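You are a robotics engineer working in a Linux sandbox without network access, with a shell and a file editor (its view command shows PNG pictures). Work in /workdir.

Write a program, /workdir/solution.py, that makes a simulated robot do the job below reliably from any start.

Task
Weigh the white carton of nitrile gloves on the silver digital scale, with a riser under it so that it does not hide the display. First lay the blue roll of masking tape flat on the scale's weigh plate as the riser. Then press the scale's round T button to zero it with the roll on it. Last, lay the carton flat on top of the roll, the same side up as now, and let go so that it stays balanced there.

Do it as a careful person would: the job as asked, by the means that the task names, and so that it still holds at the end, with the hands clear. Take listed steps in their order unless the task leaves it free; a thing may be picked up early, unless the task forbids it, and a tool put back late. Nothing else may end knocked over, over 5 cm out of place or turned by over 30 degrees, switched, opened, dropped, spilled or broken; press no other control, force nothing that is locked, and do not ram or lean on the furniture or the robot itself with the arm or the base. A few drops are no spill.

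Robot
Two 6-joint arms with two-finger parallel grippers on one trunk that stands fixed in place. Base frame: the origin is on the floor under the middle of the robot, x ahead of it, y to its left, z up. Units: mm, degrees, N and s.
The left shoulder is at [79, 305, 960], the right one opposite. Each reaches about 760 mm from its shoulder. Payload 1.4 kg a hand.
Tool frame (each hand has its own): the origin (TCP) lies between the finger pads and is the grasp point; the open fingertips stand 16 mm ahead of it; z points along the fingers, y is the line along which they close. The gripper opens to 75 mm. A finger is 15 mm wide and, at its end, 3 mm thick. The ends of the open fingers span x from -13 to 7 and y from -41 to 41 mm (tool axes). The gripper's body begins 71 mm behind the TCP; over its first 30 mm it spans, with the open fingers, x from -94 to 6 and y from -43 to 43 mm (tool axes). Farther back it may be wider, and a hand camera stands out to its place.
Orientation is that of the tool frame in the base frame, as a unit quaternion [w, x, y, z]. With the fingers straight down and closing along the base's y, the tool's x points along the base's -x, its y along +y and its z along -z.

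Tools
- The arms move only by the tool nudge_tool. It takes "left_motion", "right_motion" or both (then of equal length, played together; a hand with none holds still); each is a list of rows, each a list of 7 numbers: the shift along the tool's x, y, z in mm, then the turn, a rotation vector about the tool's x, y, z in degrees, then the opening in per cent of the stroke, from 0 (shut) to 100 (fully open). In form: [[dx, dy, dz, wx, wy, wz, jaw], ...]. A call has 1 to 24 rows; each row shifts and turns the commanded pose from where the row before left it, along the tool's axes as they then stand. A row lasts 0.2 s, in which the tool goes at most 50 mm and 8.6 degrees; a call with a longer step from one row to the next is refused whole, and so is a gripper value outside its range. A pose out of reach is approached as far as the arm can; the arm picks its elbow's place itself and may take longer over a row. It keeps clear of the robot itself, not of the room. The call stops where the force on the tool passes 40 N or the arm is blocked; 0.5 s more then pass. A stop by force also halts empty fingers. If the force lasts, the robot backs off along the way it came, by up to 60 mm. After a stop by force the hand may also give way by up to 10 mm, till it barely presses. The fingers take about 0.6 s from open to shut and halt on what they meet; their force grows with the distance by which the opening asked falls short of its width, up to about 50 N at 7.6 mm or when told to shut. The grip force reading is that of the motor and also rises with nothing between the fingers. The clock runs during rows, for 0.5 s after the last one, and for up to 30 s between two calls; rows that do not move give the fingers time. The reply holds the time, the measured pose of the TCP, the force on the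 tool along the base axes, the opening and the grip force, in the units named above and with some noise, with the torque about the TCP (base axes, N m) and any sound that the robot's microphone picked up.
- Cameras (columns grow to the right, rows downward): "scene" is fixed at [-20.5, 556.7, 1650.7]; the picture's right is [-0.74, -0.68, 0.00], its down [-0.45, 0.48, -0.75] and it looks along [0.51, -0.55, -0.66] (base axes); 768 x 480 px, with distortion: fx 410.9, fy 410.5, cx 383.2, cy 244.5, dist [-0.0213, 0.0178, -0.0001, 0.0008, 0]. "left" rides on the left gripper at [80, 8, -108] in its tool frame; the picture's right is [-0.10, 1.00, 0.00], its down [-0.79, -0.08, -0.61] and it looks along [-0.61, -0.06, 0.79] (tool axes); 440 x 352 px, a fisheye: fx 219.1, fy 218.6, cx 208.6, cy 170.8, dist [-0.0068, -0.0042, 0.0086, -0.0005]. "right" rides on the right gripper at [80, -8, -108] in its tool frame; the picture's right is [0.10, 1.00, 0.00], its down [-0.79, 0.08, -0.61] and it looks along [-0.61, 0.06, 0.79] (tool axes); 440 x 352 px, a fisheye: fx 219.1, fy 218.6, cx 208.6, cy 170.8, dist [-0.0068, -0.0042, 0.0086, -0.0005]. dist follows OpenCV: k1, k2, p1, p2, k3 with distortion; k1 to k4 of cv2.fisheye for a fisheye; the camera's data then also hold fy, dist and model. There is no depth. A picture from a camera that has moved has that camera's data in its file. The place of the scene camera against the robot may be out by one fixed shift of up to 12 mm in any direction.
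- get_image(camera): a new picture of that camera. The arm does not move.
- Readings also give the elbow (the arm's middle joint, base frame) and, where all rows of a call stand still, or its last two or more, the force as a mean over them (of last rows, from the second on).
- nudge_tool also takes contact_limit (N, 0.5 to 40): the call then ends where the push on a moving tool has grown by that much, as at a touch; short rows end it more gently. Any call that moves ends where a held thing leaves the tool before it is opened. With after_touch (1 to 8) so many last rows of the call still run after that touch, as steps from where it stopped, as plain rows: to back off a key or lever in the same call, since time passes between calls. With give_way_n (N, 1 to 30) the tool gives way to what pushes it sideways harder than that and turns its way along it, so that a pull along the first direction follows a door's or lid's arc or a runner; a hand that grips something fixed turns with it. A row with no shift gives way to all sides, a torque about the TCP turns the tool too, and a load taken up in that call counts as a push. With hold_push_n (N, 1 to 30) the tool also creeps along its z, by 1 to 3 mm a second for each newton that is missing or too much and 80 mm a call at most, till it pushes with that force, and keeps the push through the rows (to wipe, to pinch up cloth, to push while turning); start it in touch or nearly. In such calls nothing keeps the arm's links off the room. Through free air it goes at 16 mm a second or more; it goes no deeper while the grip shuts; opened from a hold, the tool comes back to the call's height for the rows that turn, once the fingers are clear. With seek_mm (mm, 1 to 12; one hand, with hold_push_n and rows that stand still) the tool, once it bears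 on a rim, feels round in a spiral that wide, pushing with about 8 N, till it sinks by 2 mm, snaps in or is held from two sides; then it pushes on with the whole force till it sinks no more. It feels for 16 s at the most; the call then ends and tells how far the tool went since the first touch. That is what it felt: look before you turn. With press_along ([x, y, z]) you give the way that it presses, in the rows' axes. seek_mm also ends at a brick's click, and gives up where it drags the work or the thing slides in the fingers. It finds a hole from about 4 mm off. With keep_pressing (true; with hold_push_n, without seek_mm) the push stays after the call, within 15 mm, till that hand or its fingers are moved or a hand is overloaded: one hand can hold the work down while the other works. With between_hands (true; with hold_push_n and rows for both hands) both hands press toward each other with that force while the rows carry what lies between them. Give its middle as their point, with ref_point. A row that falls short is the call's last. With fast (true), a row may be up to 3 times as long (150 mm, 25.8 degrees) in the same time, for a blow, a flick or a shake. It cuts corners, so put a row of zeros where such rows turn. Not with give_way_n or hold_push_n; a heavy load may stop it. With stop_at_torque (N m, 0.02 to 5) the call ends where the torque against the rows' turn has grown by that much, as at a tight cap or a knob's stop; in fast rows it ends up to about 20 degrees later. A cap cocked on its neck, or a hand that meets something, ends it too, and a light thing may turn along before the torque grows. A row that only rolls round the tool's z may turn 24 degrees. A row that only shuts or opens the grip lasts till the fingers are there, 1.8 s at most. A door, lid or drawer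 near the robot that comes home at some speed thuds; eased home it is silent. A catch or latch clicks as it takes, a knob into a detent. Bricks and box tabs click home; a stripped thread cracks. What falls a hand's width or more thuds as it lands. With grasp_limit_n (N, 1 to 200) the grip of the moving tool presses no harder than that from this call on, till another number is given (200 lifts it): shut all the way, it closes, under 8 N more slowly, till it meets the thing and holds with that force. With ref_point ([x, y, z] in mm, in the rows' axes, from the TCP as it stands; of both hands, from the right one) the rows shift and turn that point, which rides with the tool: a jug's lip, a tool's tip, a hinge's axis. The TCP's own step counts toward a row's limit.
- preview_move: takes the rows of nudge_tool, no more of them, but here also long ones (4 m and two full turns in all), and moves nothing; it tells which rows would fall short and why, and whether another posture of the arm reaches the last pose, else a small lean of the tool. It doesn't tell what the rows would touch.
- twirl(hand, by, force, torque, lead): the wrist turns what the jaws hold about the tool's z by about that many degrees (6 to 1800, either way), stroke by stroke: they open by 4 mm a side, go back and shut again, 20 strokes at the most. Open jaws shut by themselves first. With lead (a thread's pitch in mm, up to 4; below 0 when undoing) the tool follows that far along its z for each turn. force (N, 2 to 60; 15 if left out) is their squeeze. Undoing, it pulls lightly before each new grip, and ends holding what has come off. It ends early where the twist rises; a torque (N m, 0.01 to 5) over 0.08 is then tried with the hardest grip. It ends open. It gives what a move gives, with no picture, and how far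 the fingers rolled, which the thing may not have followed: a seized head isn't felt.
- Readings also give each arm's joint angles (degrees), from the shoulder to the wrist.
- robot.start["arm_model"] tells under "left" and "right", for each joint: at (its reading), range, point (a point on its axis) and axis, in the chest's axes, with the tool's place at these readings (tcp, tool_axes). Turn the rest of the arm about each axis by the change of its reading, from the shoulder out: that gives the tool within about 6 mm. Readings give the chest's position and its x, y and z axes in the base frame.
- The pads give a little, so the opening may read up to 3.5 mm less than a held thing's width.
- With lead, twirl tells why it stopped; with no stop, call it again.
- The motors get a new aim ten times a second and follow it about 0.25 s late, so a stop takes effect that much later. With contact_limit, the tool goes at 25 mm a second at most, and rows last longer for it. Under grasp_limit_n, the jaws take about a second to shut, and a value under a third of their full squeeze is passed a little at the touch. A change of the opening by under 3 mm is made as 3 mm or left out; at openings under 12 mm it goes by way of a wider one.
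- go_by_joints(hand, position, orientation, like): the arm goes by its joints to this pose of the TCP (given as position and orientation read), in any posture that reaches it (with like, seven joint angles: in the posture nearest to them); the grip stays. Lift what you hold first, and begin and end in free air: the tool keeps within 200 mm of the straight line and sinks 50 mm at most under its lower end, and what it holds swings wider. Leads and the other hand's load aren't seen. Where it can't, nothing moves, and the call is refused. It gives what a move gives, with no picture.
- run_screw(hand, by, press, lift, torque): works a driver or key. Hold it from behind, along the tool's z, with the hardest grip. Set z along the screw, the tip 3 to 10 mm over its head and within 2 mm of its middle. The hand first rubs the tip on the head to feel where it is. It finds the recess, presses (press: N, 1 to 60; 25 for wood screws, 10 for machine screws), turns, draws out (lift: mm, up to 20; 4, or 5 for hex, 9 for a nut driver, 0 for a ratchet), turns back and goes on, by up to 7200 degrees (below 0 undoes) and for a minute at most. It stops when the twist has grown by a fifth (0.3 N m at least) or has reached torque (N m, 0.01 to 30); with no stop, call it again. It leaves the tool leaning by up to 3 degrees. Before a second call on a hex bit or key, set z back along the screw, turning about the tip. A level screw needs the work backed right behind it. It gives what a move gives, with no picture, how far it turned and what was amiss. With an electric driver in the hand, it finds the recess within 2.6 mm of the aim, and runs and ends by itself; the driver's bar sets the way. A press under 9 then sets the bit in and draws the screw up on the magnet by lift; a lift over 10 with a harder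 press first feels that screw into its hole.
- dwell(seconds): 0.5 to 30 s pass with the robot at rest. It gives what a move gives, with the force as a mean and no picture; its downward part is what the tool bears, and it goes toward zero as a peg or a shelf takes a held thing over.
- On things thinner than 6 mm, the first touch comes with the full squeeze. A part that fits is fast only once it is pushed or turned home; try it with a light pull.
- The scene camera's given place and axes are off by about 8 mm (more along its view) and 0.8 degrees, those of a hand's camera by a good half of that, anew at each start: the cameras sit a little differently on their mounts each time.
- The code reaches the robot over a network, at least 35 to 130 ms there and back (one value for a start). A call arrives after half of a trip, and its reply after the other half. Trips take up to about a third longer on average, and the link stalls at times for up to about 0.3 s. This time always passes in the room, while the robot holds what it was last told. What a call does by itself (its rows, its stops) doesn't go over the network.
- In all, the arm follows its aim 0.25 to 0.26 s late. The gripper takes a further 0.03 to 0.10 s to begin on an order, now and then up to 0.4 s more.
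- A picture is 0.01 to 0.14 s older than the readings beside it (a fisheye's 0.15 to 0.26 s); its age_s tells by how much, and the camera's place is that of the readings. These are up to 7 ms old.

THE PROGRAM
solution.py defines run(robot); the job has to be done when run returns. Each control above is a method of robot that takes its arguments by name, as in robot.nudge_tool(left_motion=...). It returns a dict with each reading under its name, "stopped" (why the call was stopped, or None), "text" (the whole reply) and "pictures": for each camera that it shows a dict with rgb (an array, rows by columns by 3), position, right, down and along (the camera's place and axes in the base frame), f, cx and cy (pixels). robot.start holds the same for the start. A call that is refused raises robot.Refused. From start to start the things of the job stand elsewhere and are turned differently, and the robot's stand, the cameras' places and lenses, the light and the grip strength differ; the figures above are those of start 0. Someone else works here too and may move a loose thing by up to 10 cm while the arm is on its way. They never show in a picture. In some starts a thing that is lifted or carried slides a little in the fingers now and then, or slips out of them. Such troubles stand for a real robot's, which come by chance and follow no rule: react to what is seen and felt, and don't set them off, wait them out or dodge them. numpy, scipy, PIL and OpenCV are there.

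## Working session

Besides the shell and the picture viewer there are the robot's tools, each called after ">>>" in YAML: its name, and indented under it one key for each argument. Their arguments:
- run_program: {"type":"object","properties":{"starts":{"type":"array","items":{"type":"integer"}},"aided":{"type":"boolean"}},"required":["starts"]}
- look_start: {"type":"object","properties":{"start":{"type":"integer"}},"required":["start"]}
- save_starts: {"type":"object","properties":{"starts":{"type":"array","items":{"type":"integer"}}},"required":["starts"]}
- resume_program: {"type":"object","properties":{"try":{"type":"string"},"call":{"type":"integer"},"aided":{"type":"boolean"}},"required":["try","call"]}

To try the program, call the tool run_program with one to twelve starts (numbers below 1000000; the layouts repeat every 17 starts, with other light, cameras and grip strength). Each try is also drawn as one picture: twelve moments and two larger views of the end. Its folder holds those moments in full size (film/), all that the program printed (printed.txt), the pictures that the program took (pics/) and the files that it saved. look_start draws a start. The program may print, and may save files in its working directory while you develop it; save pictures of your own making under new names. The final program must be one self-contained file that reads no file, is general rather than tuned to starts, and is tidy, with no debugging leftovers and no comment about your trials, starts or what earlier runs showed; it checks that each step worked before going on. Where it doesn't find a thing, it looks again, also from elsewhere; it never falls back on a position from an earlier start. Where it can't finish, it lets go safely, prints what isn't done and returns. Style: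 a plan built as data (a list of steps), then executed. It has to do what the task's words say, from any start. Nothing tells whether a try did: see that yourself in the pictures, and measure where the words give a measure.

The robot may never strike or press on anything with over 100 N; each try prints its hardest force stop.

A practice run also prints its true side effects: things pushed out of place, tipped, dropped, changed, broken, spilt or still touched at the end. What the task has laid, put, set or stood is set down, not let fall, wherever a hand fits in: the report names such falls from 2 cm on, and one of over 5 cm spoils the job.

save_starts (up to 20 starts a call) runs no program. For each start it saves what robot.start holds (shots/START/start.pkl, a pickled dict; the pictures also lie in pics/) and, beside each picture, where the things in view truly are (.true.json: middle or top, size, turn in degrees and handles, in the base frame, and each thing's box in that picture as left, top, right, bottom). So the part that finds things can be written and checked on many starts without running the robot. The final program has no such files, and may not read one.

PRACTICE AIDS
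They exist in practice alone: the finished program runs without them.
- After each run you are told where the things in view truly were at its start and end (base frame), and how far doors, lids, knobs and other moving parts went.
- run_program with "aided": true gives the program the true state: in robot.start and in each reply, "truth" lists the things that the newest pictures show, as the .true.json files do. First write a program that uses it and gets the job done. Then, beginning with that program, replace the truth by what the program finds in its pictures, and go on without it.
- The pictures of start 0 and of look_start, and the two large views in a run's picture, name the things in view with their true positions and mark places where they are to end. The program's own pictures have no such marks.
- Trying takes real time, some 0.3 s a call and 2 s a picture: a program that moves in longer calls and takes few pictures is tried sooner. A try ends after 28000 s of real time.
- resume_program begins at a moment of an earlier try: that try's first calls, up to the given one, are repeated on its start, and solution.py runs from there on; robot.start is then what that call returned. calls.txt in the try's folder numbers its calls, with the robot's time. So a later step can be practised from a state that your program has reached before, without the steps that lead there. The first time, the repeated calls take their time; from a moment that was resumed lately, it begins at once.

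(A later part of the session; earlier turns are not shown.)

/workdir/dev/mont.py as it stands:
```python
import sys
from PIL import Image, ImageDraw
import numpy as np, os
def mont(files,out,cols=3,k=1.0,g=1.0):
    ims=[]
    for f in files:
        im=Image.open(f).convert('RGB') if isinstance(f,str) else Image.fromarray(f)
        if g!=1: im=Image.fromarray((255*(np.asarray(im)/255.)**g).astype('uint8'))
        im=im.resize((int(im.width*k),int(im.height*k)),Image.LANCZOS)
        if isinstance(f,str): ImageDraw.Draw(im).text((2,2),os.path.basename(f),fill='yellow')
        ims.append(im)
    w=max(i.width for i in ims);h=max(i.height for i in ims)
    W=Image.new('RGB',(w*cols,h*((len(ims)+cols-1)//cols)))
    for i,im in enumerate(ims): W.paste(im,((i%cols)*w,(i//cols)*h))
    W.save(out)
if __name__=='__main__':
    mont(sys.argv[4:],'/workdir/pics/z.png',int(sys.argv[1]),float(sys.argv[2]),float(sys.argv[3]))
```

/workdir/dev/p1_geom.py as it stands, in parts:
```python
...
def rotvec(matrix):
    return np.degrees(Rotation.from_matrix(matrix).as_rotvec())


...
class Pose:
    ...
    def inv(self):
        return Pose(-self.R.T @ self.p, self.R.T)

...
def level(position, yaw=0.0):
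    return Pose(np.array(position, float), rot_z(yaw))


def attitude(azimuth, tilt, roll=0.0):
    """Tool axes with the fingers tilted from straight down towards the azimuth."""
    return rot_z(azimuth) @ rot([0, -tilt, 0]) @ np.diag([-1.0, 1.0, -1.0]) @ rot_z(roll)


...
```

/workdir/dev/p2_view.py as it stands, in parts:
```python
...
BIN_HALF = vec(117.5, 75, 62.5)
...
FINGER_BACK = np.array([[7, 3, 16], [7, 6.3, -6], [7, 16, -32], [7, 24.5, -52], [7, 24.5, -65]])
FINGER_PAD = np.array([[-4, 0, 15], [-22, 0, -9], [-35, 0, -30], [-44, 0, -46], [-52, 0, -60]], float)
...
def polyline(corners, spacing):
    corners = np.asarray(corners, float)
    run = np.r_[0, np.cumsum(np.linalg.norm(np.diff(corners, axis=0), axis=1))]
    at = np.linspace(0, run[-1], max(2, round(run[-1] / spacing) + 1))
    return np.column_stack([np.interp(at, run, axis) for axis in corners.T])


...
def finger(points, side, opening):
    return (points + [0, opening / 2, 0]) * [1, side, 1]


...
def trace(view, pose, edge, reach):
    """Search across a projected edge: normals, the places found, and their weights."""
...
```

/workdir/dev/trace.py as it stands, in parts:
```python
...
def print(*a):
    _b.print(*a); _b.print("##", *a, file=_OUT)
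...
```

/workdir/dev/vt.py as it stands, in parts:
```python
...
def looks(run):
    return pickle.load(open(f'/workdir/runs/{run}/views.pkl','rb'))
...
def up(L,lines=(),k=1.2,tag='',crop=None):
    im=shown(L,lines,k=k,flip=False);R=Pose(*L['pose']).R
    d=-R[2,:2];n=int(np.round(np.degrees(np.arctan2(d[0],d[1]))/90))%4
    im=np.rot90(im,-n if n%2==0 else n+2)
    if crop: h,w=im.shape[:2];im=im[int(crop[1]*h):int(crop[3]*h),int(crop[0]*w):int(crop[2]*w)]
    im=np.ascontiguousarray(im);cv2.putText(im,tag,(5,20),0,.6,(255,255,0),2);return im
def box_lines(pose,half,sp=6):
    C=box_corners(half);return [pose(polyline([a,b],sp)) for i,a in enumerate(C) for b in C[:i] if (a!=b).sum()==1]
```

>>> run_program:
  starts: [25,26,27,28,31,33]

```text
start 25: the program ran to its end; ended at 141 s after 100 calls; force stops 0; side effects: none; picture: runs/021_start25/film.png
truly, at the start (base frame, mm): masking tape middle [569.0, 210.0, 952.0], turned 63.0 degrees; digital scale pan top [503.0, -10.0, 958.0], turned -90.0 degrees; digital scale tare button middle [399.0, -65.0, 959.0], slid to -0.0 (shut 0.0, open 2.0); box of nitrile gloves middle [540.0, -270.0, 1098.0], turned -90.0 degrees; bolt middle [522.0, -305.0, 958.0], turned 86.0 degrees; bolt middle [466.0, -241.0, 960.0], turned -96.0 degrees; bolt middle [478.0, -237.0, 953.0], turned -94.0 degrees; bolt middle [488.0, -238.0, 960.0], turned -97.0 degrees; bolt middle [542.0, -303.0, 953.0], turned 86.0 degrees; bolt middle [556.0, -302.0, 953.0], turned 97.0 degrees; bolt middle [510.0, -237.0, 953.0], turned -70.0 degrees; parts bin middle [540.0, -270.0, 1002.0], turned -90.0 degrees; bolt middle [571.0, -302.0, 953.0], turned 107.0 degrees; bolt middle [525.0, -236.0, 956.0], turned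 -89.0 degrees; digital scale middle [485.0, -10.0, 949.0], turned -90.0 degrees; bolt middle [539.0, -237.0, 953.0], turned -105.0 degrees
truly, at the end (base frame, mm): masking tape middle [504.0, -12.0, 970.0], turned 41.0 degrees; digital scale pan top [503.0, -10.0, 958.0], turned -90.0 degrees; digital scale tare button middle [399.0, -65.0, 959.0], slid to -0.0 (shut 0.0, open 2.0); box of nitrile gloves middle [500.0, -9.0, 1016.0], turned -89.0 degrees; bolt middle [487.0, -299.0, 961.0], turned 78.0 degrees; bolt middle [512.0, -302.0, 953.0], turned 66.0 degrees; bolt middle [522.0, -305.0, 958.0], turned 86.0 degrees; bolt middle [488.0, -238.0, 960.0], turned -97.0 degrees; bolt middle [542.0, -303.0, 953.0], turned 86.0 degrees; parts bin middle [540.0, -270.0, 1002.0], turned -90.0 degrees; bolt middle [510.0, -237.0, 953.0], turned -70.0 degrees; bolt middle [556.0, -302.0, 953.0], turned 97.0 degrees; bolt middle [525.0, -236.0, 956.0], turned -89.0 degrees; bolt middle [571.0, -302.0, 953.0], turned 107.0 degrees; bolt middle [539.0, -237.0, 953.0], turned -104.0 degrees; bolt middle [549.0, -239.0, 959.0], turned -111.0 degrees
truly, parts that move: digital scale tare button slides from 0 (shut) to 2 (open) mm: -0 at the start, -0 to 2 on the way, -0 at the end
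Done: the carton lies on the roll on the zeroed scale.

start 26: the program ran to its end; ended at 227 s after 164 calls; force stops 0; side effects: none; picture: runs/021_start26/film.png
truly, at the start (base frame, mm): masking tape middle [622.0, 190.0, 952.0], turned 8.0 degrees; digital scale pan top [581.0, -60.0, 958.0], turned -90.0 degrees; digital scale tare button middle [477.0, -115.0, 959.0], slid to -0.0 (shut 0.0, open 2.0); box of nitrile gloves middle [640.0, -320.0, 1098.0], turned -90.0 degrees; bolt middle [566.0, -291.0, 960.0], turned -96.0 degrees; bolt middle [566.0, -353.0, 958.0], turned 82.0 degrees; bolt middle [578.0, -287.0, 953.0], turned -94.0 degrees; bolt middle [579.0, -353.0, 953.0], turned 95.0 degrees; bolt middle [588.0, -288.0, 960.0], turned -97.0 degrees; bolt middle [587.0, -349.0, 961.0], turned 78.0 degrees; bolt middle [610.0, -287.0, 953.0], turned -70.0 degrees; bolt middle [612.0, -352.0, 953.0], turned 66.0 degrees; bolt middle [625.0, -286.0, 956.0], turned -89.0 degrees; bolt middle [622.0, -355.0, 958.0], turned 86.0 degrees; bolt middle [639.0, -287.0, 953.0], turned -105.0 degrees; bolt middle [642.0, -353.0, 953.0], turned 86.0 degrees
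truly, at the end (base frame, mm): masking tape middle [582.0, -60.0, 970.0], turned -48.0 degrees; digital scale tare button middle [477.0, -115.0, 959.0], slid to -0.0 (shut 0.0, open 2.0); box of nitrile gloves middle [579.0, -64.0, 1016.0], turned -90.0 degrees; bolt middle [566.0, -353.0, 958.0], turned 82.0 degrees; bolt middle [579.0, -353.0, 953.0], turned 95.0 degrees; bolt middle [587.0, -349.0, 961.0], turned 78.0 degrees; bolt middle [612.0, -352.0, 953.0], turned 66.0 degrees; bolt middle [622.0, -355.0, 958.0], turned 86.0 degrees; parts bin middle [640.0, -320.0, 1002.0], turned -90.0 degrees; bolt middle [642.0, -353.0, 953.0], turned 86.0 degrees; bolt middle [656.0, -352.0, 953.0], turned 97.0 degrees; bolt middle [649.0, -289.0, 959.0], turned -112.0 degrees; bolt middle [671.0, -352.0, 953.0], turned 107.0 degrees; bolt middle [672.0, -287.0, 953.0], turned -86.0 degrees; bolt middle [704.0, -353.0, 953.0], turned 79.0 degrees
truly, parts that move: digital scale tare button slides from 0 (shut) to 2 (open) mm: -0 at the start, -0 to 2 on the way, -0 at the end
While trying to lay the roll on the weigh plate: the left arm was stopped (stopped in row 8 (left hand): the held thing left the tool; the commanded pose is now the measured one).
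This has not worked yet: lay the roll on the weigh plate.
This has not worked yet: lay the roll on the weigh plate.
Done: the carton lies on the roll on the zeroed scale.

start 27: the program ran to its end; ended at 260 s after 146 calls; force stops 0; side effects: none; picture: runs/021_start27/film.png
truly, at the start (base frame, mm): masking tape middle [555.0, 234.0, 952.0], turned 140.0 degrees; digital scale pan top [538.0, -22.0, 958.0], turned -90.0 degrees; digital scale tare button middle [434.0, -77.0, 959.0], slid to -0.0 (shut 0.0, open 2.0); box of nitrile gloves middle [540.0, -320.0, 1098.0], turned -90.0 degrees; parts bin middle [540.0, -320.0, 1002.0], turned -90.0 degrees; digital scale middle [520.0, -22.0, 949.0], turned -90.0 degrees
truly, at the end (base frame, mm): masking tape middle [482.0, -27.0, 970.0], turned 114.0 degrees; digital scale pan top [538.0, -22.0, 958.0], turned -90.0 degrees; digital scale tare button middle [434.0, -77.0, 959.0], slid to -0.0 (shut 0.0, open 2.0); box of nitrile gloves middle [540.0, -320.0, 1098.0], turned -90.0 degrees; bolt middle [466.0, -353.0, 958.0], turned 82.0 degrees; bolt middle [487.0, -349.0, 961.0], turned 78.0 degrees; bolt middle [479.0, -353.0, 953.0], turned 95.0 degrees; bolt middle [488.0, -288.0, 960.0], turned -97.0 degrees; bolt middle [512.0, -352.0, 953.0], turned 66.0 degrees; bolt middle [522.0, -355.0, 958.0], turned 86.0 degrees; bolt middle [510.0, -287.0, 953.0], turned -70.0 degrees; parts bin middle [540.0, -320.0, 1002.0], turned -90.0 degrees; bolt middle [542.0, -353.0, 953.0], turned 86.0 degrees; bolt middle [525.0, -286.0, 956.0], turned -89.0 degrees; bolt middle [556.0, -352.0, 953.0], turned 97.0 degrees; bolt middle [539.0, -287.0, 953.0], turned -105.0 degrees
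truly, parts that move: digital scale tare button slides from 0 (shut) to 2 (open) mm: -0 at the start, -0 to 2 on the way, -0 at the end
While trying to zero the scale with its T button: the scale does not show from nearby.
This has not worked yet: zero the scale with its T button.
While trying to zero the scale with its T button: the button was not in sight.
This has not worked yet: zero the scale with its T button.
While trying to zero the scale with its T button: the button was not in sight.
This has not worked yet: zero the scale with its T button.
While trying to zero the scale with its T button: the button was not in sight.
This has not worked yet: zero the scale with its T button.
While trying to zero the scale with its T button: the button was not in sight.
This has not worked yet: zero the scale with its T button.
While trying to zero the scale with its T button: the button was not in sight.
This has not worked yet: zero the scale with its T button.
Not done: zero the scale with its T button; lay the carton on the roll; take the hands clear.

start 28: the program ran to its end; ended at 278 s after 203 calls; force stops 0; side effects: bolt bin bolt21 was pushed out of place; glove box was dropped, not set down; picture: runs/021_start28/film.png
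truly, at the start (base frame, mm): masking tape middle [577.0, 254.0, 952.0], turned -157.0 degrees; digital scale pan top [588.0, -10.0, 958.0], turned -90.0 degrees; digital scale tare button middle [484.0, -65.0, 959.0], slid to -0.0 (shut 0.0, open 2.0); box of nitrile gloves middle [690.0, -270.0, 1098.0], turned -90.0 degrees; bolt middle [616.0, -303.0, 958.0], turned 82.0 degrees; bolt middle [629.0, -303.0, 953.0], turned 95.0 degrees; bolt middle [637.0, -299.0, 961.0], turned 78.0 degrees; bolt middle [672.0, -305.0, 958.0], turned 86.0 degrees; bolt middle [692.0, -303.0, 953.0], turned 86.0 degrees; digital scale middle [570.0, -10.0, 949.0], turned -90.0 degrees; parts bin middle [690.0, -270.0, 1002.0], turned -90.0 degrees
truly, at the end (base frame, mm): masking tape middle [585.0, -10.0, 970.0], turned 179.0 degrees; digital scale pan top [588.0, -10.0, 958.0], turned -90.0 degrees; digital scale tare button middle [484.0, -65.0, 959.0], slid to -0.0 (shut 0.0, open 2.0); box of nitrile gloves middle [516.0, 127.0, 986.0], turned -135.0 degrees; bolt middle [620.0, -300.0, 953.0], turned 83.0 degrees; bolt middle [636.0, -302.0, 953.0], turned 94.0 degrees; bolt middle [644.0, -297.0, 960.0], turned 76.0 degrees; bolt middle [679.0, -305.0, 957.0], turned 82.0 degrees; bolt middle [698.0, -303.0, 953.0], turned 85.0 degrees; parts bin middle [698.0, -270.0, 1002.0], turned -92.0 degrees; bolt middle [713.0, -303.0, 953.0], turned 96.0 degrees
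truly, parts that move: digital scale tare button slides from 0 (shut) to 2 (open) mm: -0 at the start, -0 to 2 on the way, -0 at the end
While trying to lay the carton on the roll: the right hand cannot bring the carton to the roll.
This has not worked yet: lay the carton on the roll.
This has not worked yet: lay the carton on the roll.
While trying to lay the carton on the roll: the carton or the roll is out of reach.
This has not worked yet: lay the carton on the roll.
While trying to lay the carton on the roll: the carton or the roll is out of reach.
This has not worked yet: lay the carton on the roll.
While trying to lay the carton on the roll: the carton or the roll is out of reach.
This has not worked yet: lay the carton on the roll.
Not done: lay the carton on the roll; take the hands clear.

start 31: the program ran to its end; ended at 187 s after 129 calls; force stops 0; side effects: none; picture: runs/021_start31/film.png
truly, at the start (base frame, mm): masking tape middle [711.0, 111.0, 952.0], turned -38.0 degrees; digital scale pan top [676.0, -160.0, 958.0], turned -90.0 degrees; digital scale tare button middle [572.0, -215.0, 959.0], slid to -0.0 (shut 0.0, open 2.0); box of nitrile gloves middle [640.0, -420.0, 1098.0], turned -90.0 degrees; bolt middle [547.0, -388.0, 953.0], turned -109.0 degrees; bolt middle [566.0, -391.0, 960.0], turned -96.0 degrees; bolt middle [578.0, -387.0, 953.0], turned -94.0 degrees; bolt middle [552.0, -453.0, 953.0], turned 75.0 degrees; bolt middle [588.0, -388.0, 960.0], turned -97.0 degrees; bolt middle [566.0, -453.0, 958.0], turned 82.0 degrees; bolt middle [610.0, -387.0, 953.0], turned -70.0 degrees; bolt middle [579.0, -453.0, 953.0], turned 95.0 degrees; bolt middle [587.0, -449.0, 961.0], turned 78.0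 degrees; bolt middle [625.0, -386.0, 956.0], turned -89.0 degrees; bolt middle [612.0, -452.0, 953.0], turned 66.0 degrees; bolt middle [639.0, -387.0, 953.0], turned -105.0 degrees
truly, at the end (base frame, mm): masking tape middle [677.0, -164.0, 970.0], turned -93.0 degrees; digital scale tare button middle [572.0, -215.0, 959.0], slid to -0.0 (shut 0.0, open 2.0); box of nitrile gloves middle [676.0, -170.0, 1016.0], turned -85.0 degrees; bolt middle [547.0, -388.0, 953.0], turned -109.0 degrees; bolt middle [552.0, -453.0, 953.0], turned 75.0 degrees; bolt middle [565.0, -391.0, 959.0], turned -96.0 degrees; bolt middle [566.0, -453.0, 958.0], turned 82.0 degrees; bolt middle [578.0, -387.0, 953.0], turned -94.0 degrees; bolt middle [588.0, -388.0, 960.0], turned -97.0 degrees; bolt middle [579.0, -453.0, 953.0], turned 95.0 degrees; bolt middle [587.0, -449.0, 961.0], turned 78.0 degrees; bolt middle [610.0, -387.0, 953.0], turned -70.0 degrees; bolt middle [612.0, -452.0, 953.0], turned 66.0 degrees; bolt middle [625.0, -386.0, 956.0], turned -89.0 degrees; bolt middle [622.0, -455.0, 958.0], turned 86.0 degrees; parts bin middle [640.0, -420.0, 1002.0], turned -90.0 degrees
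truly, parts that move: digital scale tare button slides from 0 (shut) to 2 (open) mm: -0 at the start, -0 to 2 on the way, -0 at the end
Done: the carton lies on the roll on the zeroed scale.

start 33: the program ran to its end; ended at 159 s after 107 calls; force stops 0; side effects: none; picture: runs/021_start33/film.png
truly, at the start (base frame, mm): masking tape middle [573.0, 248.0, 952.0], turned -7.0 degrees; digital scale pan top [688.0, 42.0, 958.0], turned -90.0 degrees; digital scale tare button middle [584.0, -13.0, 959.0], slid to -0.0 (shut 0.0, open 2.0); box of nitrile gloves middle [690.0, -270.0, 1098.0], turned -90.0 degrees; bolt middle [602.0, -303.0, 953.0], turned 75.0 degrees; bolt middle [597.0, -238.0, 953.0], turned -109.0 degrees; bolt middle [616.0, -303.0, 958.0], turned 82.0 degrees; bolt middle [616.0, -241.0, 960.0], turned -96.0 degrees; bolt middle [629.0, -303.0, 953.0], turned 95.0 degrees; bolt middle [628.0, -237.0, 953.0], turned -94.0 degrees; bolt middle [637.0, -299.0, 961.0], turned 78.0 degrees; bolt middle [638.0, -238.0, 960.0], turned -97.0 degrees; bolt middle [662.0, -302.0, 953.0], turned 66.0 degrees; bolt middle [660.0, -237.0, 953.0], turned -70.0 degrees; bolt middle [672.0, -305.0, 958.0], turned 86.0 degrees; bolt middle [675.0, -236.0, 956.0], turned -89.0 degrees
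truly, at the end (base frame, mm): masking tape middle [685.0, 38.0, 970.0], turned -23.0 degrees; digital scale pan top [688.0, 42.0, 958.0], turned -90.0 degrees; digital scale tare button middle [584.0, -13.0, 959.0], slid to -0.0 (shut 0.0, open 2.0); box of nitrile gloves middle [692.0, 41.0, 1016.0], turned -96.0 degrees; bolt middle [602.0, -303.0, 953.0], turned 75.0 degrees; bolt middle [616.0, -303.0, 958.0], turned 82.0 degrees; bolt middle [629.0, -303.0, 953.0], turned 95.0 degrees; bolt middle [597.0, -238.0, 953.0], turned -109.0 degrees; bolt middle [637.0, -299.0, 961.0], turned 78.0 degrees; bolt middle [615.0, -241.0, 959.0], turned -96.0 degrees; bolt middle [628.0, -237.0, 953.0], turned -94.0 degrees; bolt middle [662.0, -302.0, 953.0], turned 66.0 degrees; bolt middle [638.0, -238.0, 960.0], turned -97.0 degrees; bolt middle [672.0, -305.0, 958.0], turned 86.0 degrees; bolt middle [660.0, -237.0, 953.0], turned -70.0 degrees; bolt middle [692.0, -303.0, 953.0], turned 86.0 degrees
truly, parts that move: digital scale tare button slides from 0 (shut) to 2 (open) mm: -0 at the start, -0 to 0.7 on the way, -0 at the end
Done: the carton lies on the roll on the zeroed scale.
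```

```bash
cd /workdir/dev; cat > tv.sh <<'E'
#!/bin/bash
grep -v "learn\|^ grip [0-9]\|fingers [lr]" /workdir/runs/$1/trace.txt | awk '/^  look/{printf "%s",$2;next}{print}' | sed 's/  */ /g'
E
chmod +x tv.sh; ./tv.sh 021_start28 | sed -n '/lay the carton/,$p' | cut -c1-170 | head -130
```

```text
STEP lay the carton on the roll real 150
 found carton [686.2 -284.5 1106.8] [-0.4 -0.2 -0] q0.91
 shift [-0.07 0.12 0] 0.04
 grip plan right [-11.33 91.87 0]
 t92 r [527 -167 1098] err [-2.4 -1.8 0.8] [-0 0 0.1] sl28 w75.0 
 found carton [686.5 -284.9 1106.5] [-0.4 -0.2 -0] q0.91
 shift [-0.08 0.09 0] 0.04
#16 found carton [683.7 -279.2 1100.6] [1.2 1.1 -2.4] q0.99
 t96 r [573 -146 1099] err [1 -0.6 0.2] [0.3 -0.3 0.3] sl29 w75.0 
 found carton [686.5 -285 1106.4] [-0.4 -0.2 -0] q0.91
 shift [-0.06 0.09 0] 0.05
#17 found carton [684.2 -278.8 1096] [0.7 1.1 0.6] q0.99
 t99 r [567 -152 1098] err [-0.1 2 -1.4] [-0.1 -0 0.3] sl29 w75.0 
 t101 r [629 -141 1098] err [0.3 0.7 2.3] [0.1 -0.6 0.2] sl29 w75.0 
 t102 r [636 -148 1098] err [0.4 0.5 0.5] [-0.1 0 0.1] sl29 w75.0 
#18 found carton [679.5 -279.3 1098.8] [0.2 0.4 -1.4] q0.98
 miss [0.86 0.32 -0.96]
 t104 r [644 -156 1098] err [0.6 0.7 -1.4] [0 0.3 -0.4] sl29 w75.0 
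#19 found carton [679.1 -279.4 1098.3] [0 0.3 -1.8] q0.98
 miss [0.59 0.85 -1.91]
 t105 r [634 -145 1098] err [0.9 -0 -3.3] [-0.1 -0.1 -0.1] sl29 w75.0 
 t107 r [644 -156 1098] err [-1.4 -0.5 3.7] [0.2 -0.4 -0.2] sl29 w75.0 
#20 found carton [680.1 -278.3 1097.5] [0.1 0.3 -1.5] q0.98
 miss [-1.85 -1.43 4.23]
 t108 r [635 -144 1098] err [-1 -0.4 1] [0.2 0 -0.1] sl29 w75.0 
 t110 r [645 -155 1098] err [-0.4 -0.1 1.3] [0.3 -0.2 -0.4] sl29 w75.0 
#21 found carton [680 -278.4 1097.8] [0 0.2 -1.4] q0.98
 miss [-0.1 -0 1.3]
 t112 r [658 -171 1098] err [0.3 1.3 -0.4] [-0.1 -0.1 0.1] sl29 w75.0 
#22 found carton [679.5 -278.2 1098] [0.1 0.2 -2.1] q0.98
 miss [-0.27 1.07 -0.43]
 t114 r [672 -186 1098] err [0.5 -0 -0.5] [0 -0 0.2] sl29 w75.0 
#23 found carton [679.2 -276.7 1097.8] [0.1 0.2 -1.6] q0.98
 miss [1.54 -1.55 -0.42]
#24 held carton [681.2 -275.8 1096.3] moved [1.8 1.4 -1.1] [0.3 0.8 1.2] q0.98 w 64.2
 t118 r [672 -186 1097] err [0.6 0.4 2.1] [-0.2 -0.4 0.3] sl29 w64.2 
 t120 r [672 -187 1136] err [1.1 1.3 -5] [-0.2 0.3 0.4] sl29 w64.2 
#25 held carton [680.9 -275.3 1131.1] moved [0 0 -0.2] [0 0.2 0] q0.98 w 64.2
 t125 r [511 38 1136] err [-1.7 3.5 0.3] [-0.4 0.1 0.8] sl27 w64.2 
#26 held carton [518.9 -47.6 1136.7] moved [0 0 -0.1] [0 0.1 0] q0.98 w 64.2
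 found roll [575.9 -16.4 957.1] [0.1 -1.4 0] q0.88
## While trying to lay the carton on the roll: the right hand cannot bring the carton to the roll.
## This has not worked yet: lay the carton on the roll.
 t129 r [510 41 1136] err [-0.2 -0.1 -0.2] [0.1 -0.1 -0.2] sl27 w64.2 
 t137 r [672 -188 1136] err [-0.2 -1.5 4.3] [0.1 -0.4 -0.1] sl29 w64.2 
 t140 r [672 -188 1108] err [0.8 0.3 -0.7] [-0.1 0.1 0.2] sl29 w64.2 
 t144 r [672 -188 1095] err [0.5 0.3 3.9] [-0 -0.5 0.2] sl29 w64.2 
 t146 r [673 -188 1099] err [0 0 0] [0 0 0] sl28 w64.2 relax 
 t150 r [640 -148 1098] err [1.5 -0.2 -3.5] [-0.1 0.2 0.1] sl28 w75.0 
 t152 r [540 -145 1095] err [2.1 -0 -0.6] [-0.5 0.2 0.1] sl28 w75.0 
STEP lay the carton on the roll real 282
 found carton [684.3 -289.2 1108.4] [-0.3 -0.1 -1.4] q0.92
 shift [-0.76 -6.68 0] -1.33
 grip plan right [2.46 -96.61 0]
 t162 r [307 -220 1130] err [-0.2 -0.8 0.6] [0 -0.5 0.2] sl17 w75.0 
 t164 r [310 -370 1130] err [1.8 0.8 -1.7] [0.4 0.5 -0.1] sl17 w75.0 
 t171 r [527 -431 1098] err [0.2 1.3 4] [-0.4 -0.2 -0.2] sl27 w75.0 
 found carton [685.9 -291.7 1106.5] [-0.4 -0.1 -1.5] q0.92
 shift [-0.67 -6.87 0] -1.45
#27 found carton [684.3 -270.1 1093.1] [-0.3 1.7 -0.8] q0.98
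 t175 r [570 -401 1098] err [-1.3 -0.5 0.8] [0.3 -0 -0.1] sl27 w75.0 
 found carton [683.5 -287.9 1109.4] [-0.2 -0.1 -1.3] q0.92
 shift [-0.79 -6.57 0] -1.26
#28 found carton [682.8 -268.9 1096.9] [-0.4 1.6 -1] q0.99
 t178 r [568 -400 1098] err [0.2 -0.1 -3.6] [0.2 0.5 0.2] sl27 w75.0 
 t180 r [654 -411 1098] err [-1 0.1 1.5] [0.2 -0.3 0.3] sl27 w75.0 
 t181 r [658 -404 1098] err [0.3 0.3 0.3] [-0 -0.2 -0.2] sl27 w75.0 
#29 found carton [678.6 -267.5 1100.1] [-0.4 0.6 0.4] q0.98
 miss [1.63 -0.82 -2.29]
 t183 r [664 -395 1098] err [-1.3 1.1 1.3] [-0.1 -0 0] sl27 w75.0 
#30 found carton [679.8 -268.3 1097.6] [-0.3 0.4 0.2] q0.98
 miss [-1.05 1.48 1.31]
 t185 r [673 -380 1098] err [0.5 -0.8 0] [-0.1 -0.3 -0] sl27 w75.0 
#31 found carton [680.7 -270 1098.1] [-0.2 0.6 -0.8] q0.98
 miss [1.26 0.89 -0.57]
 t186 r [682 -367 1098] err [0.5 -0.2 -1.3] [0.2 0.4 0.1] sl27 w75.0 
#32 found carton [680.8 -271 1097.8] [-0.1 0.5 -1.2] q0.98
 miss [1.27 0.89 -1.15]
#33 held carton [681 -269.7 1095.6] moved [-0.6 1.6 -2.2] [-0.5 1.9 1.2] q0.97 w 64.2
 t191 r [683 -367 1096] err [1.8 -0.1 2] [0.2 -0.3 -0.6] sl27 w64.2 
 t194 r [681 -369 1158] err [3.5 -2.2 -5.6] [0.2 0.2 -0.8] sl26 w64.2 
#34 held carton [685.5 -273.2 1152.3] moved [-0.1 0.1 -0.3] [-0 0.3 0.1] q0.97 w 64.2
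 t199 r [486 -115 1159] err [-2 2.6 5.2] [0.4 -1 0.5] sl27 w64.2 
#35 held carton [481.9 -15 1163.5] moved [-0.2 0.2 -0.3] [-0 0.3 0.2] q0.97 w 64.2
 found roll [578.3 -4.9 958.7] [1.1 -1.2 0] q0.96
 t202 r [579 -103 1159] err [-0.5 -0.8 -2.1] [-0 0 -0] sl27 w64.2 
 t206 r [579 -103 1046] err [-9.6 -2.1 81.4] [2.4 -15.2 0.3] sl27 w64.2 
#36 held carton [567.9 -7.4 1130.9] moved [-0.1 0.1 0.1] [0 -0.1 0.1] q0.97 w 64.2
 t210 r [579 -103 1028] err [-12.7 0.1 98.3] [2.4 -17.9 0.4] sl24 w64.0 
 t214 r [579 -103 1028] err [-13 -1.6 97.9] [2.3 -18.4 0.3] sl24 w64.0 
 t218 r [579 -103 1028] err [-13.4 -1.9 98.1] [2.3 -18.7 0.4] sl24 w64.0 
 t222 r [579 -103 1028] err [-12.8 0.6 97.6] [2.1 -18.6 0.6] sl24 w64.0 
 t230 r [579 -103 1013] err [-15.7 2.2 100.5] [-1.7 -21.7 0.6] sl21 w64.0 
 t232 r [560 -98 1115] err [0 0 0] [0 0 0] sl8 w64.2 relax 
 t236 r [538 -136 1106] err [0.7 -0.1 -0.5] [0 -0.3 -0.1] sl2 w75.0 
 t238 r [429 -135 1053] err [11.7 1.6 -89.3] [-5 22.3 0] sl-22 w75.0 
#37 print [0.77 0.34]
 print [0.75 0.34]
 print [0.74 0.35]
 found carton NONE
 print [0.64 0.38]
 print [0.59 0.52]
 print [0.54 0.48]
 found carton NONE
 found carton [516.9 112.8 984.4] [-0.6 -0.2 -43] q0.92
 shift [-179.99 411.41 -107] -42.9
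 offset [-64.4 121.56 33.57]
## This has not worked yet: lay the carton on the roll.
 t246 r [441 -133 964] err [0 0 0] [0 0 0] sl0 w75.0 relax 
 t248 r [420 -142 1006] err [0.2 0.4 -0.2] [-0 -0.1 0] sl15 w75.0 
STEP lay the carton on the roll real 448
 print [0.64 0.38]
 print [0.59 0.62]
 print [0.55 0.49]
 found carton NONE
 found carton [516.7 113.1 984.9] [-0.6 -0.2 -43] q0.92
 shift [-180 411.42 -107] -42.89
## While trying to lay the carton on the roll: the carton or the roll is out of reach.
## This has not worked yet: lay the carton on the roll.
 t255 r [421 -142 1005] err [0 0 0] [0 0 0] sl15 w75.0 relax 
 t258 r [400 -151 1047] err [-0.7 0.1 0.2] [-0 -0 -0.1] sl16 w75.0 
STEP lay the carton on the roll real 461
 print [0.64 0.38]
 print [0.62 0.46]
 print [0.61 0.46]
 found carton NONE
 found carton [516.8 113 984.7] [-0.6 -0.3 -42.9] q0.92
 shift [-179.97 411.41 -107] -42.86
## While trying to lay the carton on the roll: the carton or the roll is out of reach.
## This has not worked yet: lay the carton on the roll.
```

View /workdir/runs/021_start28/film.png

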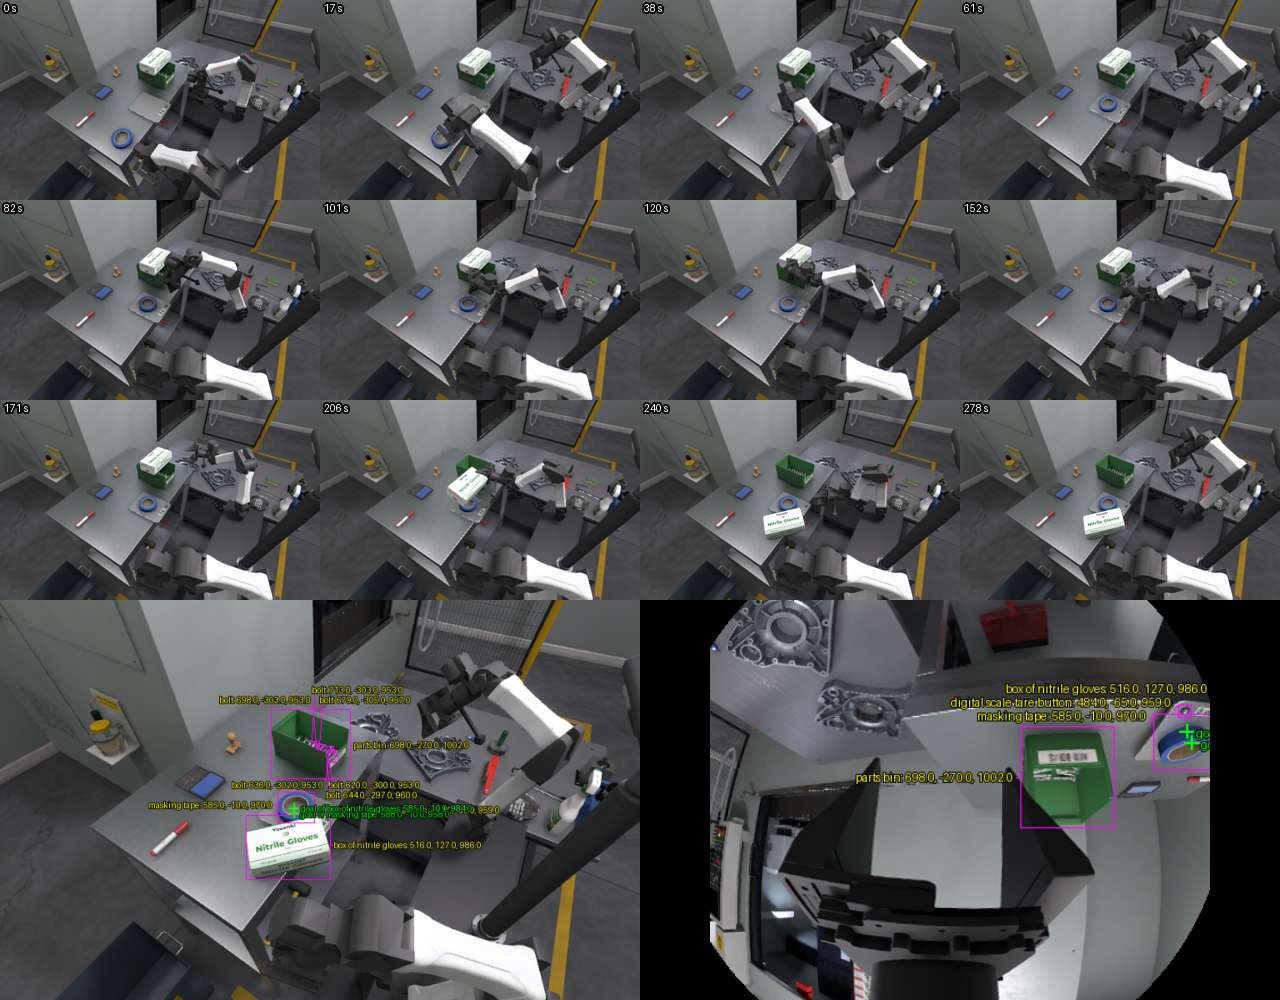

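```bash
cd /workdir/dev; ls ../runs/021_start28/film; cat > v1.py <<'E'
from vt import *
from PIL import Image
Ls=looks('021_start28')
fs=sorted(glob.glob('/workdir/runs/021_start28/film/*'))
im=Image.open([f for f in fs if '206' in f][0] if any('206' in f for f in fs) else fs[9]).convert('RGB');print(im.size)
w,h=im.size
a=np.array(im.crop((int(w*.33),int(h*.15),int(w*.83),int(h*.65))).resize((960,600),Image.LANCZOS))
mont([a,up(Ls[35],[],1.6,'35'),up(Ls[36],[],1.6,'36')],'/workdir/pics/z.png',3)
E
python3 v1.py; grep -n "" ../runs/021_start28/calls.txt | sed -n '165,185p' | cut -c1-260
```

```text
00_0s.png
01_17s.png
02_38s.png
03_61s.png
04_82s.png
05_101s.png
06_120s.png
07_152s.png
08_171s.png
09_206s.png
10_240s.png
11_278s.png
(640, 400)
165:165 212.7 s go_by_joints
166:166 214.0 s dwell
167:167 214.8 s go_by_joints
168:168 215.6 s go_by_joints
169:169 216.4 s go_by_joints
170:170 217.7 s dwell
171:171 218.6 s go_by_joints
172:172 219.3 s go_by_joints
173:173 220.1 s go_by_joints
174:174 220.9 s go_by_joints
175:175 222.2 s dwell
176:176 226.4 s nudge_tool
177:177 230.2 s nudge_tool
178:178 231.0 s go_by_joints
179:179 232.4 s dwell
180:180 233.7 s nudge_tool
181:181 236.5 s nudge_tool
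182:182 238.4 s nudge_tool
183:183 238.5 s get_image
184:184 240.0 s get_image
185:185 243.7 s dwell
```

View /workdir/pics/z.png

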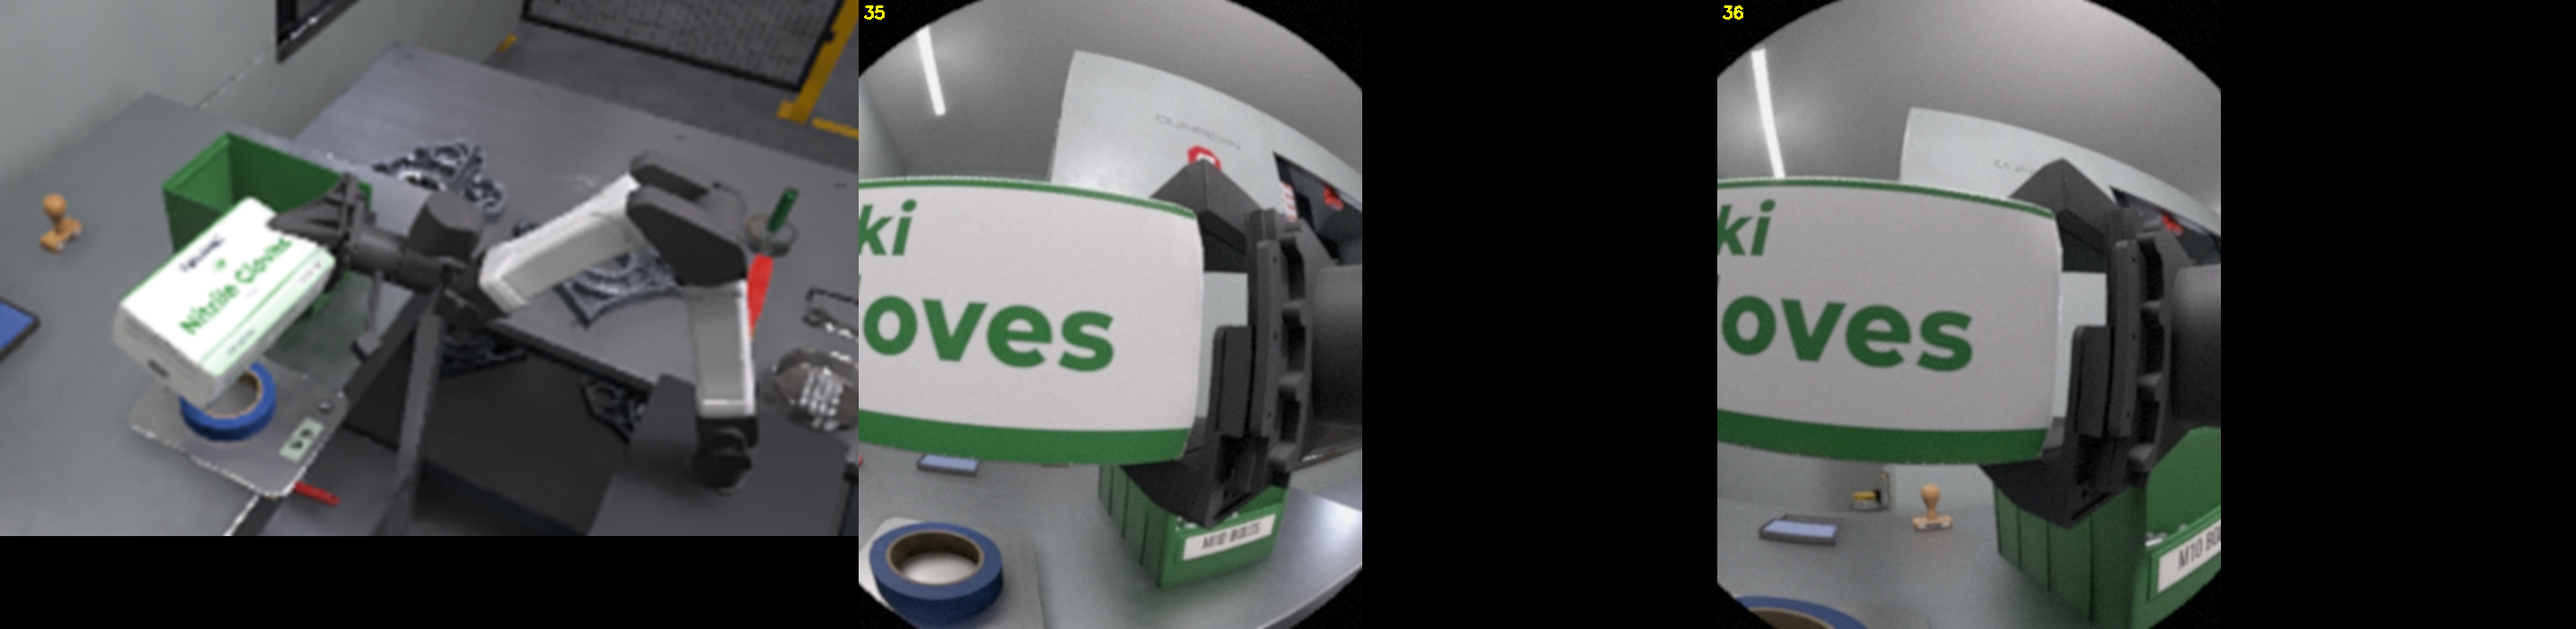

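```bash
cd /workdir/dev; cat > v1.py <<'E'
from vt import *
from PIL import Image
Ls=looks('021_start28')
B=level([682,-263.5,1002.5],0)
ims=[]
for i in (35,36):
    H=Pose(*Ls[i]['tool']);print(H.p.round(1),rotvec(H.R@attitude(20,90,90).T).round(1),'corner in tool',H.inv()(B([-117.5,75,62.5])).round(1))
    fl=[H(finger(polyline(F,4),s,Ls[i]['opening'])) for s in(-1,1) for F in(FINGER_BACK,FINGER_PAD)]
    ims.append(up(Ls[i],box_lines(B,BIN_HALF)+fl,2.2,str(i),crop=(0.3,.25,1,1)))
im=Image.open('/workdir/runs/021_start28/film/09_206s.png').convert('RGB')
ims.append(np.array(im.crop((265,95,385,215)).resize((720,720),Image.BICUBIC).point(lambda v:int(255*(v/255)**.6))))
mont(ims,'/workdir/pics/z.png',3)
E
python3 v1.py
```

```text
[ 483.7 -112.8 1163.7] [ 1.  -2.9  3.8] corner in tool [-101.6 -101.2   38. ]
[ 569.3 -105.3 1127.6] [  2.7 -17.5   3.4] corner in tool [-70.4 -53.7 -55.1]
```

View /workdir/pics/z.png

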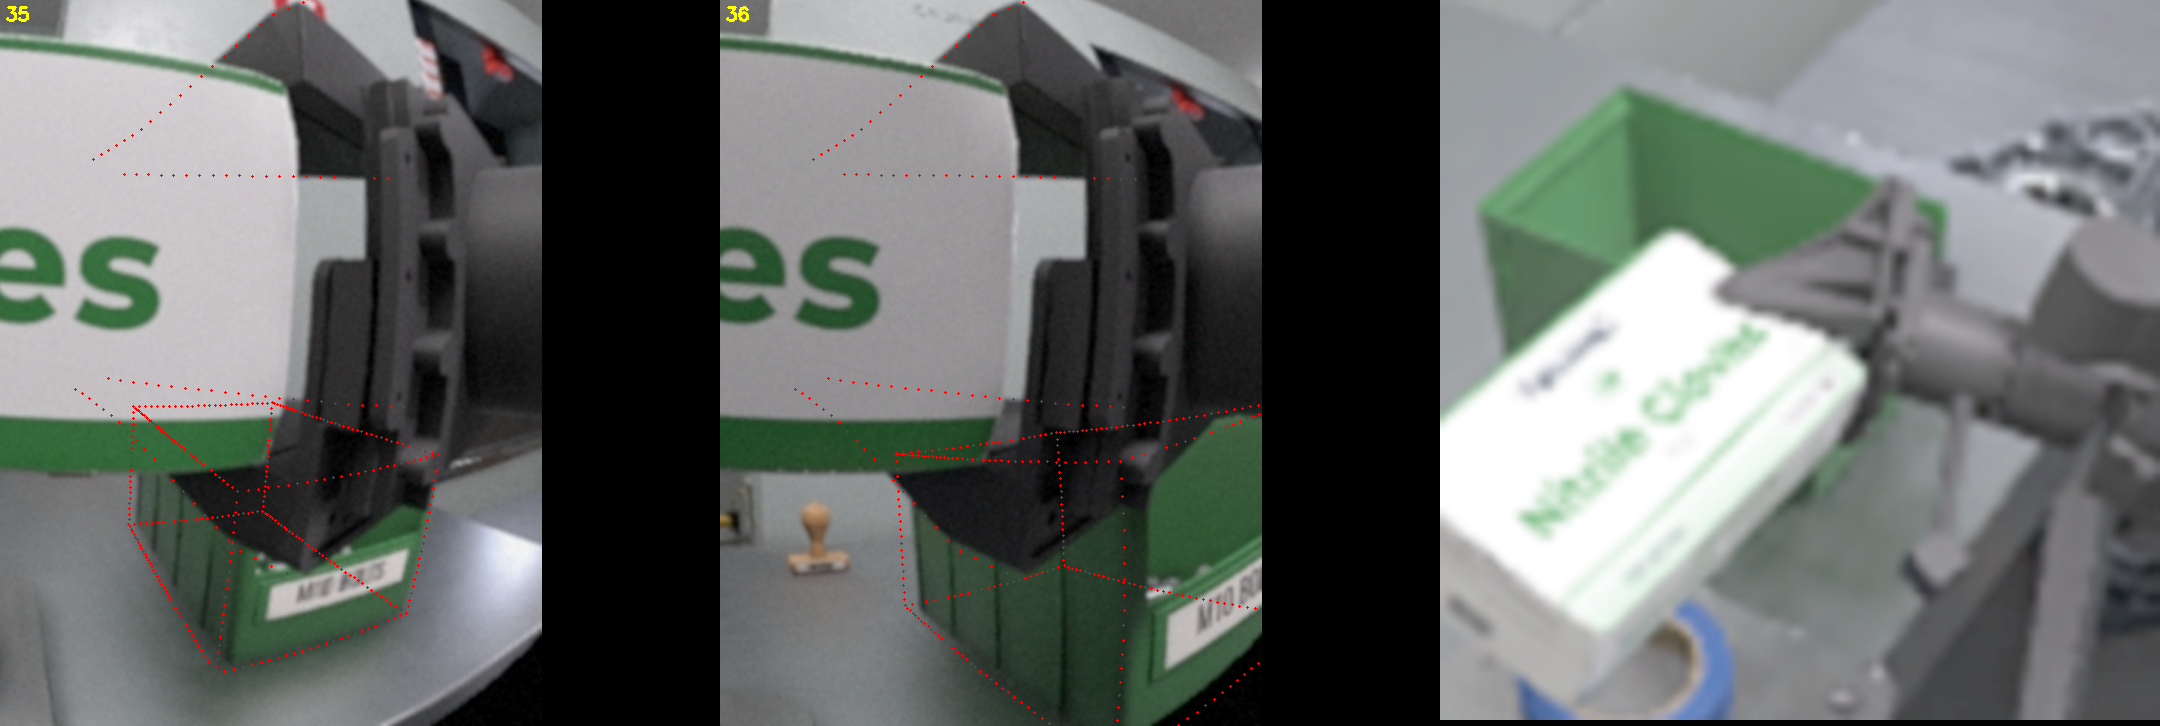

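```bash
cd /workdir/dev; ./tv.sh 021_start27 | sed -n '/STEP zero/,$p' | cut -c1-150 | head -60; echo ....; ./tv.sh 021_start33 | sed -n '/STEP zero/,/STEP lay the carton/p' | cut -c1-150
```

```text
STEP zero the scale with its T button real 95
 t58 l [397 -40 1050] err [0.6 0.2 2.4] [-0.4 -0.2 0.1] sl20 w0.0 
#10 scale score 0.41
 found scale [534.1 -21.8 958.3] [-0.1 1.1 0.5] q0.73
 t61 l [431 -77 1008] err [-1.8 0.8 0.7] [0.3 0.2 -0.2] sl7 w0.0 
 t62 l [431 -77 1008] err [2.2 -0.9 -4.9] [0.4 0.2 0] sl7 w0.0 
 t63 l [431 -77 1008] err [0.8 0.3 -7.8] [0.4 0.6 0.5] sl7 w0.0 
 t64 l [431 -77 1008] err [0.9 1.3 3.8] [-0.2 -0.1 0.1] sl7 w0.0 
#11 scale score 0.13
 found scale NONE
 t66 l [431 -77 994] err [-0.7 -0.6 -0.6] [0.2 0.1 -0.3] sl14 w0.0 
#12 scale score 0.15
 found scale NONE
 t69 l [431 -77 989] err [0.4 0.5 -1.5] [0.1 0.1 -0.1] sl17 w0.0 
 t72 l [431 -77 968] err [0.8 0.5 11.1] [-0.8 -0.6 -0.1] sl27 w0.0 click
#13 t74 l [431 -77 1005] err [-0.7 0.3 -0.3] [-0.1 0.1 -0] sl8 w0.0 
 t76 l [396 -41 1050] err [0.4 0.5 0.4] [0.2 -0 -0] sl19 w0.0 
#14 scale score 0.16
 found scale NONE
 t79 l [412 62 1095] err [-1.3 0 0.7] [0.1 0.2 -0.1] sl14 w0.0 
#15 scale score 0.14
 found scale NONE
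 scale score 0.23
 found scale NONE
 t84 l [320 300 1170] err [-2 0.1 1.2] [0 -0.3 0.1] sl5 w0.0 
#16 scale score 0.25
 found scale [529.5 -5.4 957.4] [1.1 -0.9 3.2] q0.63
 t90 l [387 87 1090] err [1.1 -0.2 -1.9] [0.1 0.6 -0.1] sl19 w0.0 
#17 scale score 0.21
 found scale NONE
 t94 l [320 300 1170] err [-1.4 0.5 0.4] [0.3 -0.3 0.1] sl5 w0.0 
#18 scale score 0.22
 found scale [550.2 -82.5 915.7] [-1.8 4.6 -18.8] q0.61
 t100 l [431 16 1081] err [0.6 -1.3 0.9] [-0.4 -0.2 -0.2] sl9 w0.0 
#19 scale score 0.14
 found scale NONE
## While trying to zero the scale with its T button: the scale does not show from nearby.
## This has not worked yet: zero the scale with its T button.
 t104 l [432 15 1082] err [0 0 0] [0 0 0] sl9 w0.0 relax 
STEP zero the scale with its T button real 185
 t108 l [413 -68 1036] err [-0.8 0.1 -1.7] [-0 0.2 0.2] sl27 w0.0 
#20 scale score 0.14
 found scale NONE
 t111 l [423 22 1081] err [0.6 1.9 0] [0.3 -0.1 -0.1] sl12 w0.0 
#21 scale score 0.14
 found scale NONE
 scale score 0.23
 found scale NONE
 t118 l [320 300 1170] err [1.3 1.2 1.7] [0.4 -0.3 0.1] sl3 w0.0 
#22 scale score 0.26
 found scale [462.8 405.5 954.2] [0.7 -3.6 1.6] q0.66
 t122 l [294 363 1084] err [-0.2 -0.3 0.8] [-0.2 0.2 -0.1] sl18 w0.0 
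#23 scale score 0.15
 found scale NONE
 t125 l [320 300 1170] err [1.6 0.2 -0.8] [0 0.3 0.2] sl5 w0.0 
#24 scale score 0.25
 found scale [531.8 -5.8 983.5] [1.1 -2.2 2.2] q0.64
 t131 l [406 77 1097] err [0.1 -0.7 1.5] [-0.2 -0.3 0.1] sl16 w0.0 
#25 scale score 0.16
 found scale NONE
....
STEP zero the scale with its T button real 119
 t62 l [527 21 1049] err [-1.5 3 -3.9] [0.3 0.5 0.1] sl34 w0.0 
#10 scale score 0.44
 found scale [680.7 45.1 963.1] [1.1 -1.6 0.1] q0.75
 t65 l [568 -9 1003] err [-0.3 -1.5 -0] [-0.1 -0.4 0.1] sl16 w0.0 
#11 scale score 0.4
 found scale [675.8 45.1 956.6] [-0.4 1.7 -0.9] q0.69
 t67 l [570 -5 993] err [0.4 -0.9 1.2] [0.1 -0 -0.2] sl22 w0.0 
#12 scale score 0.35
 found scale [681.2 48.9 959.7] [-0.9 -0 -0.4] q0.61
 t69 l [571 -1 988] err [-0.8 0.6 0.4] [0.5 -0 0.1] sl25 w0.0 
 t71 l [571 -1 967] err [4.5 -2.4 11.5] [-1 -1.5 -0.2] sl35 w0.0 click
#13 t73 l [571 -1 1004] err [0 -0.4 -0.9] [0 0.2 0.1] sl18 w0.0 
 t75 l [528 24 1049] err [-1.6 0.7 0.5] [0.2 0.1 -0.1] sl35 w0.0 
#14 scale score 0.41
 found scale [682.5 45.3 960.3] [1 -1.4 0] q0.71
 t78 l [459 136 1091] err [0.2 1.3 3.7] [-0.2 -0.1 0] sl17 w0.0 
#15 scale score 0.44
 found scale [678 50.8 955.4] [-0.1 0.6 0.6] q0.76
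 found roll [680.4 44.8 957.3] [-2.3 -0.8 -0] q1.00
 offset [1.7 -4.44 -0.67]
 width [np.float64(29.25), np.float64(29.25)] click
STEP lay the carton on the roll real 157
```

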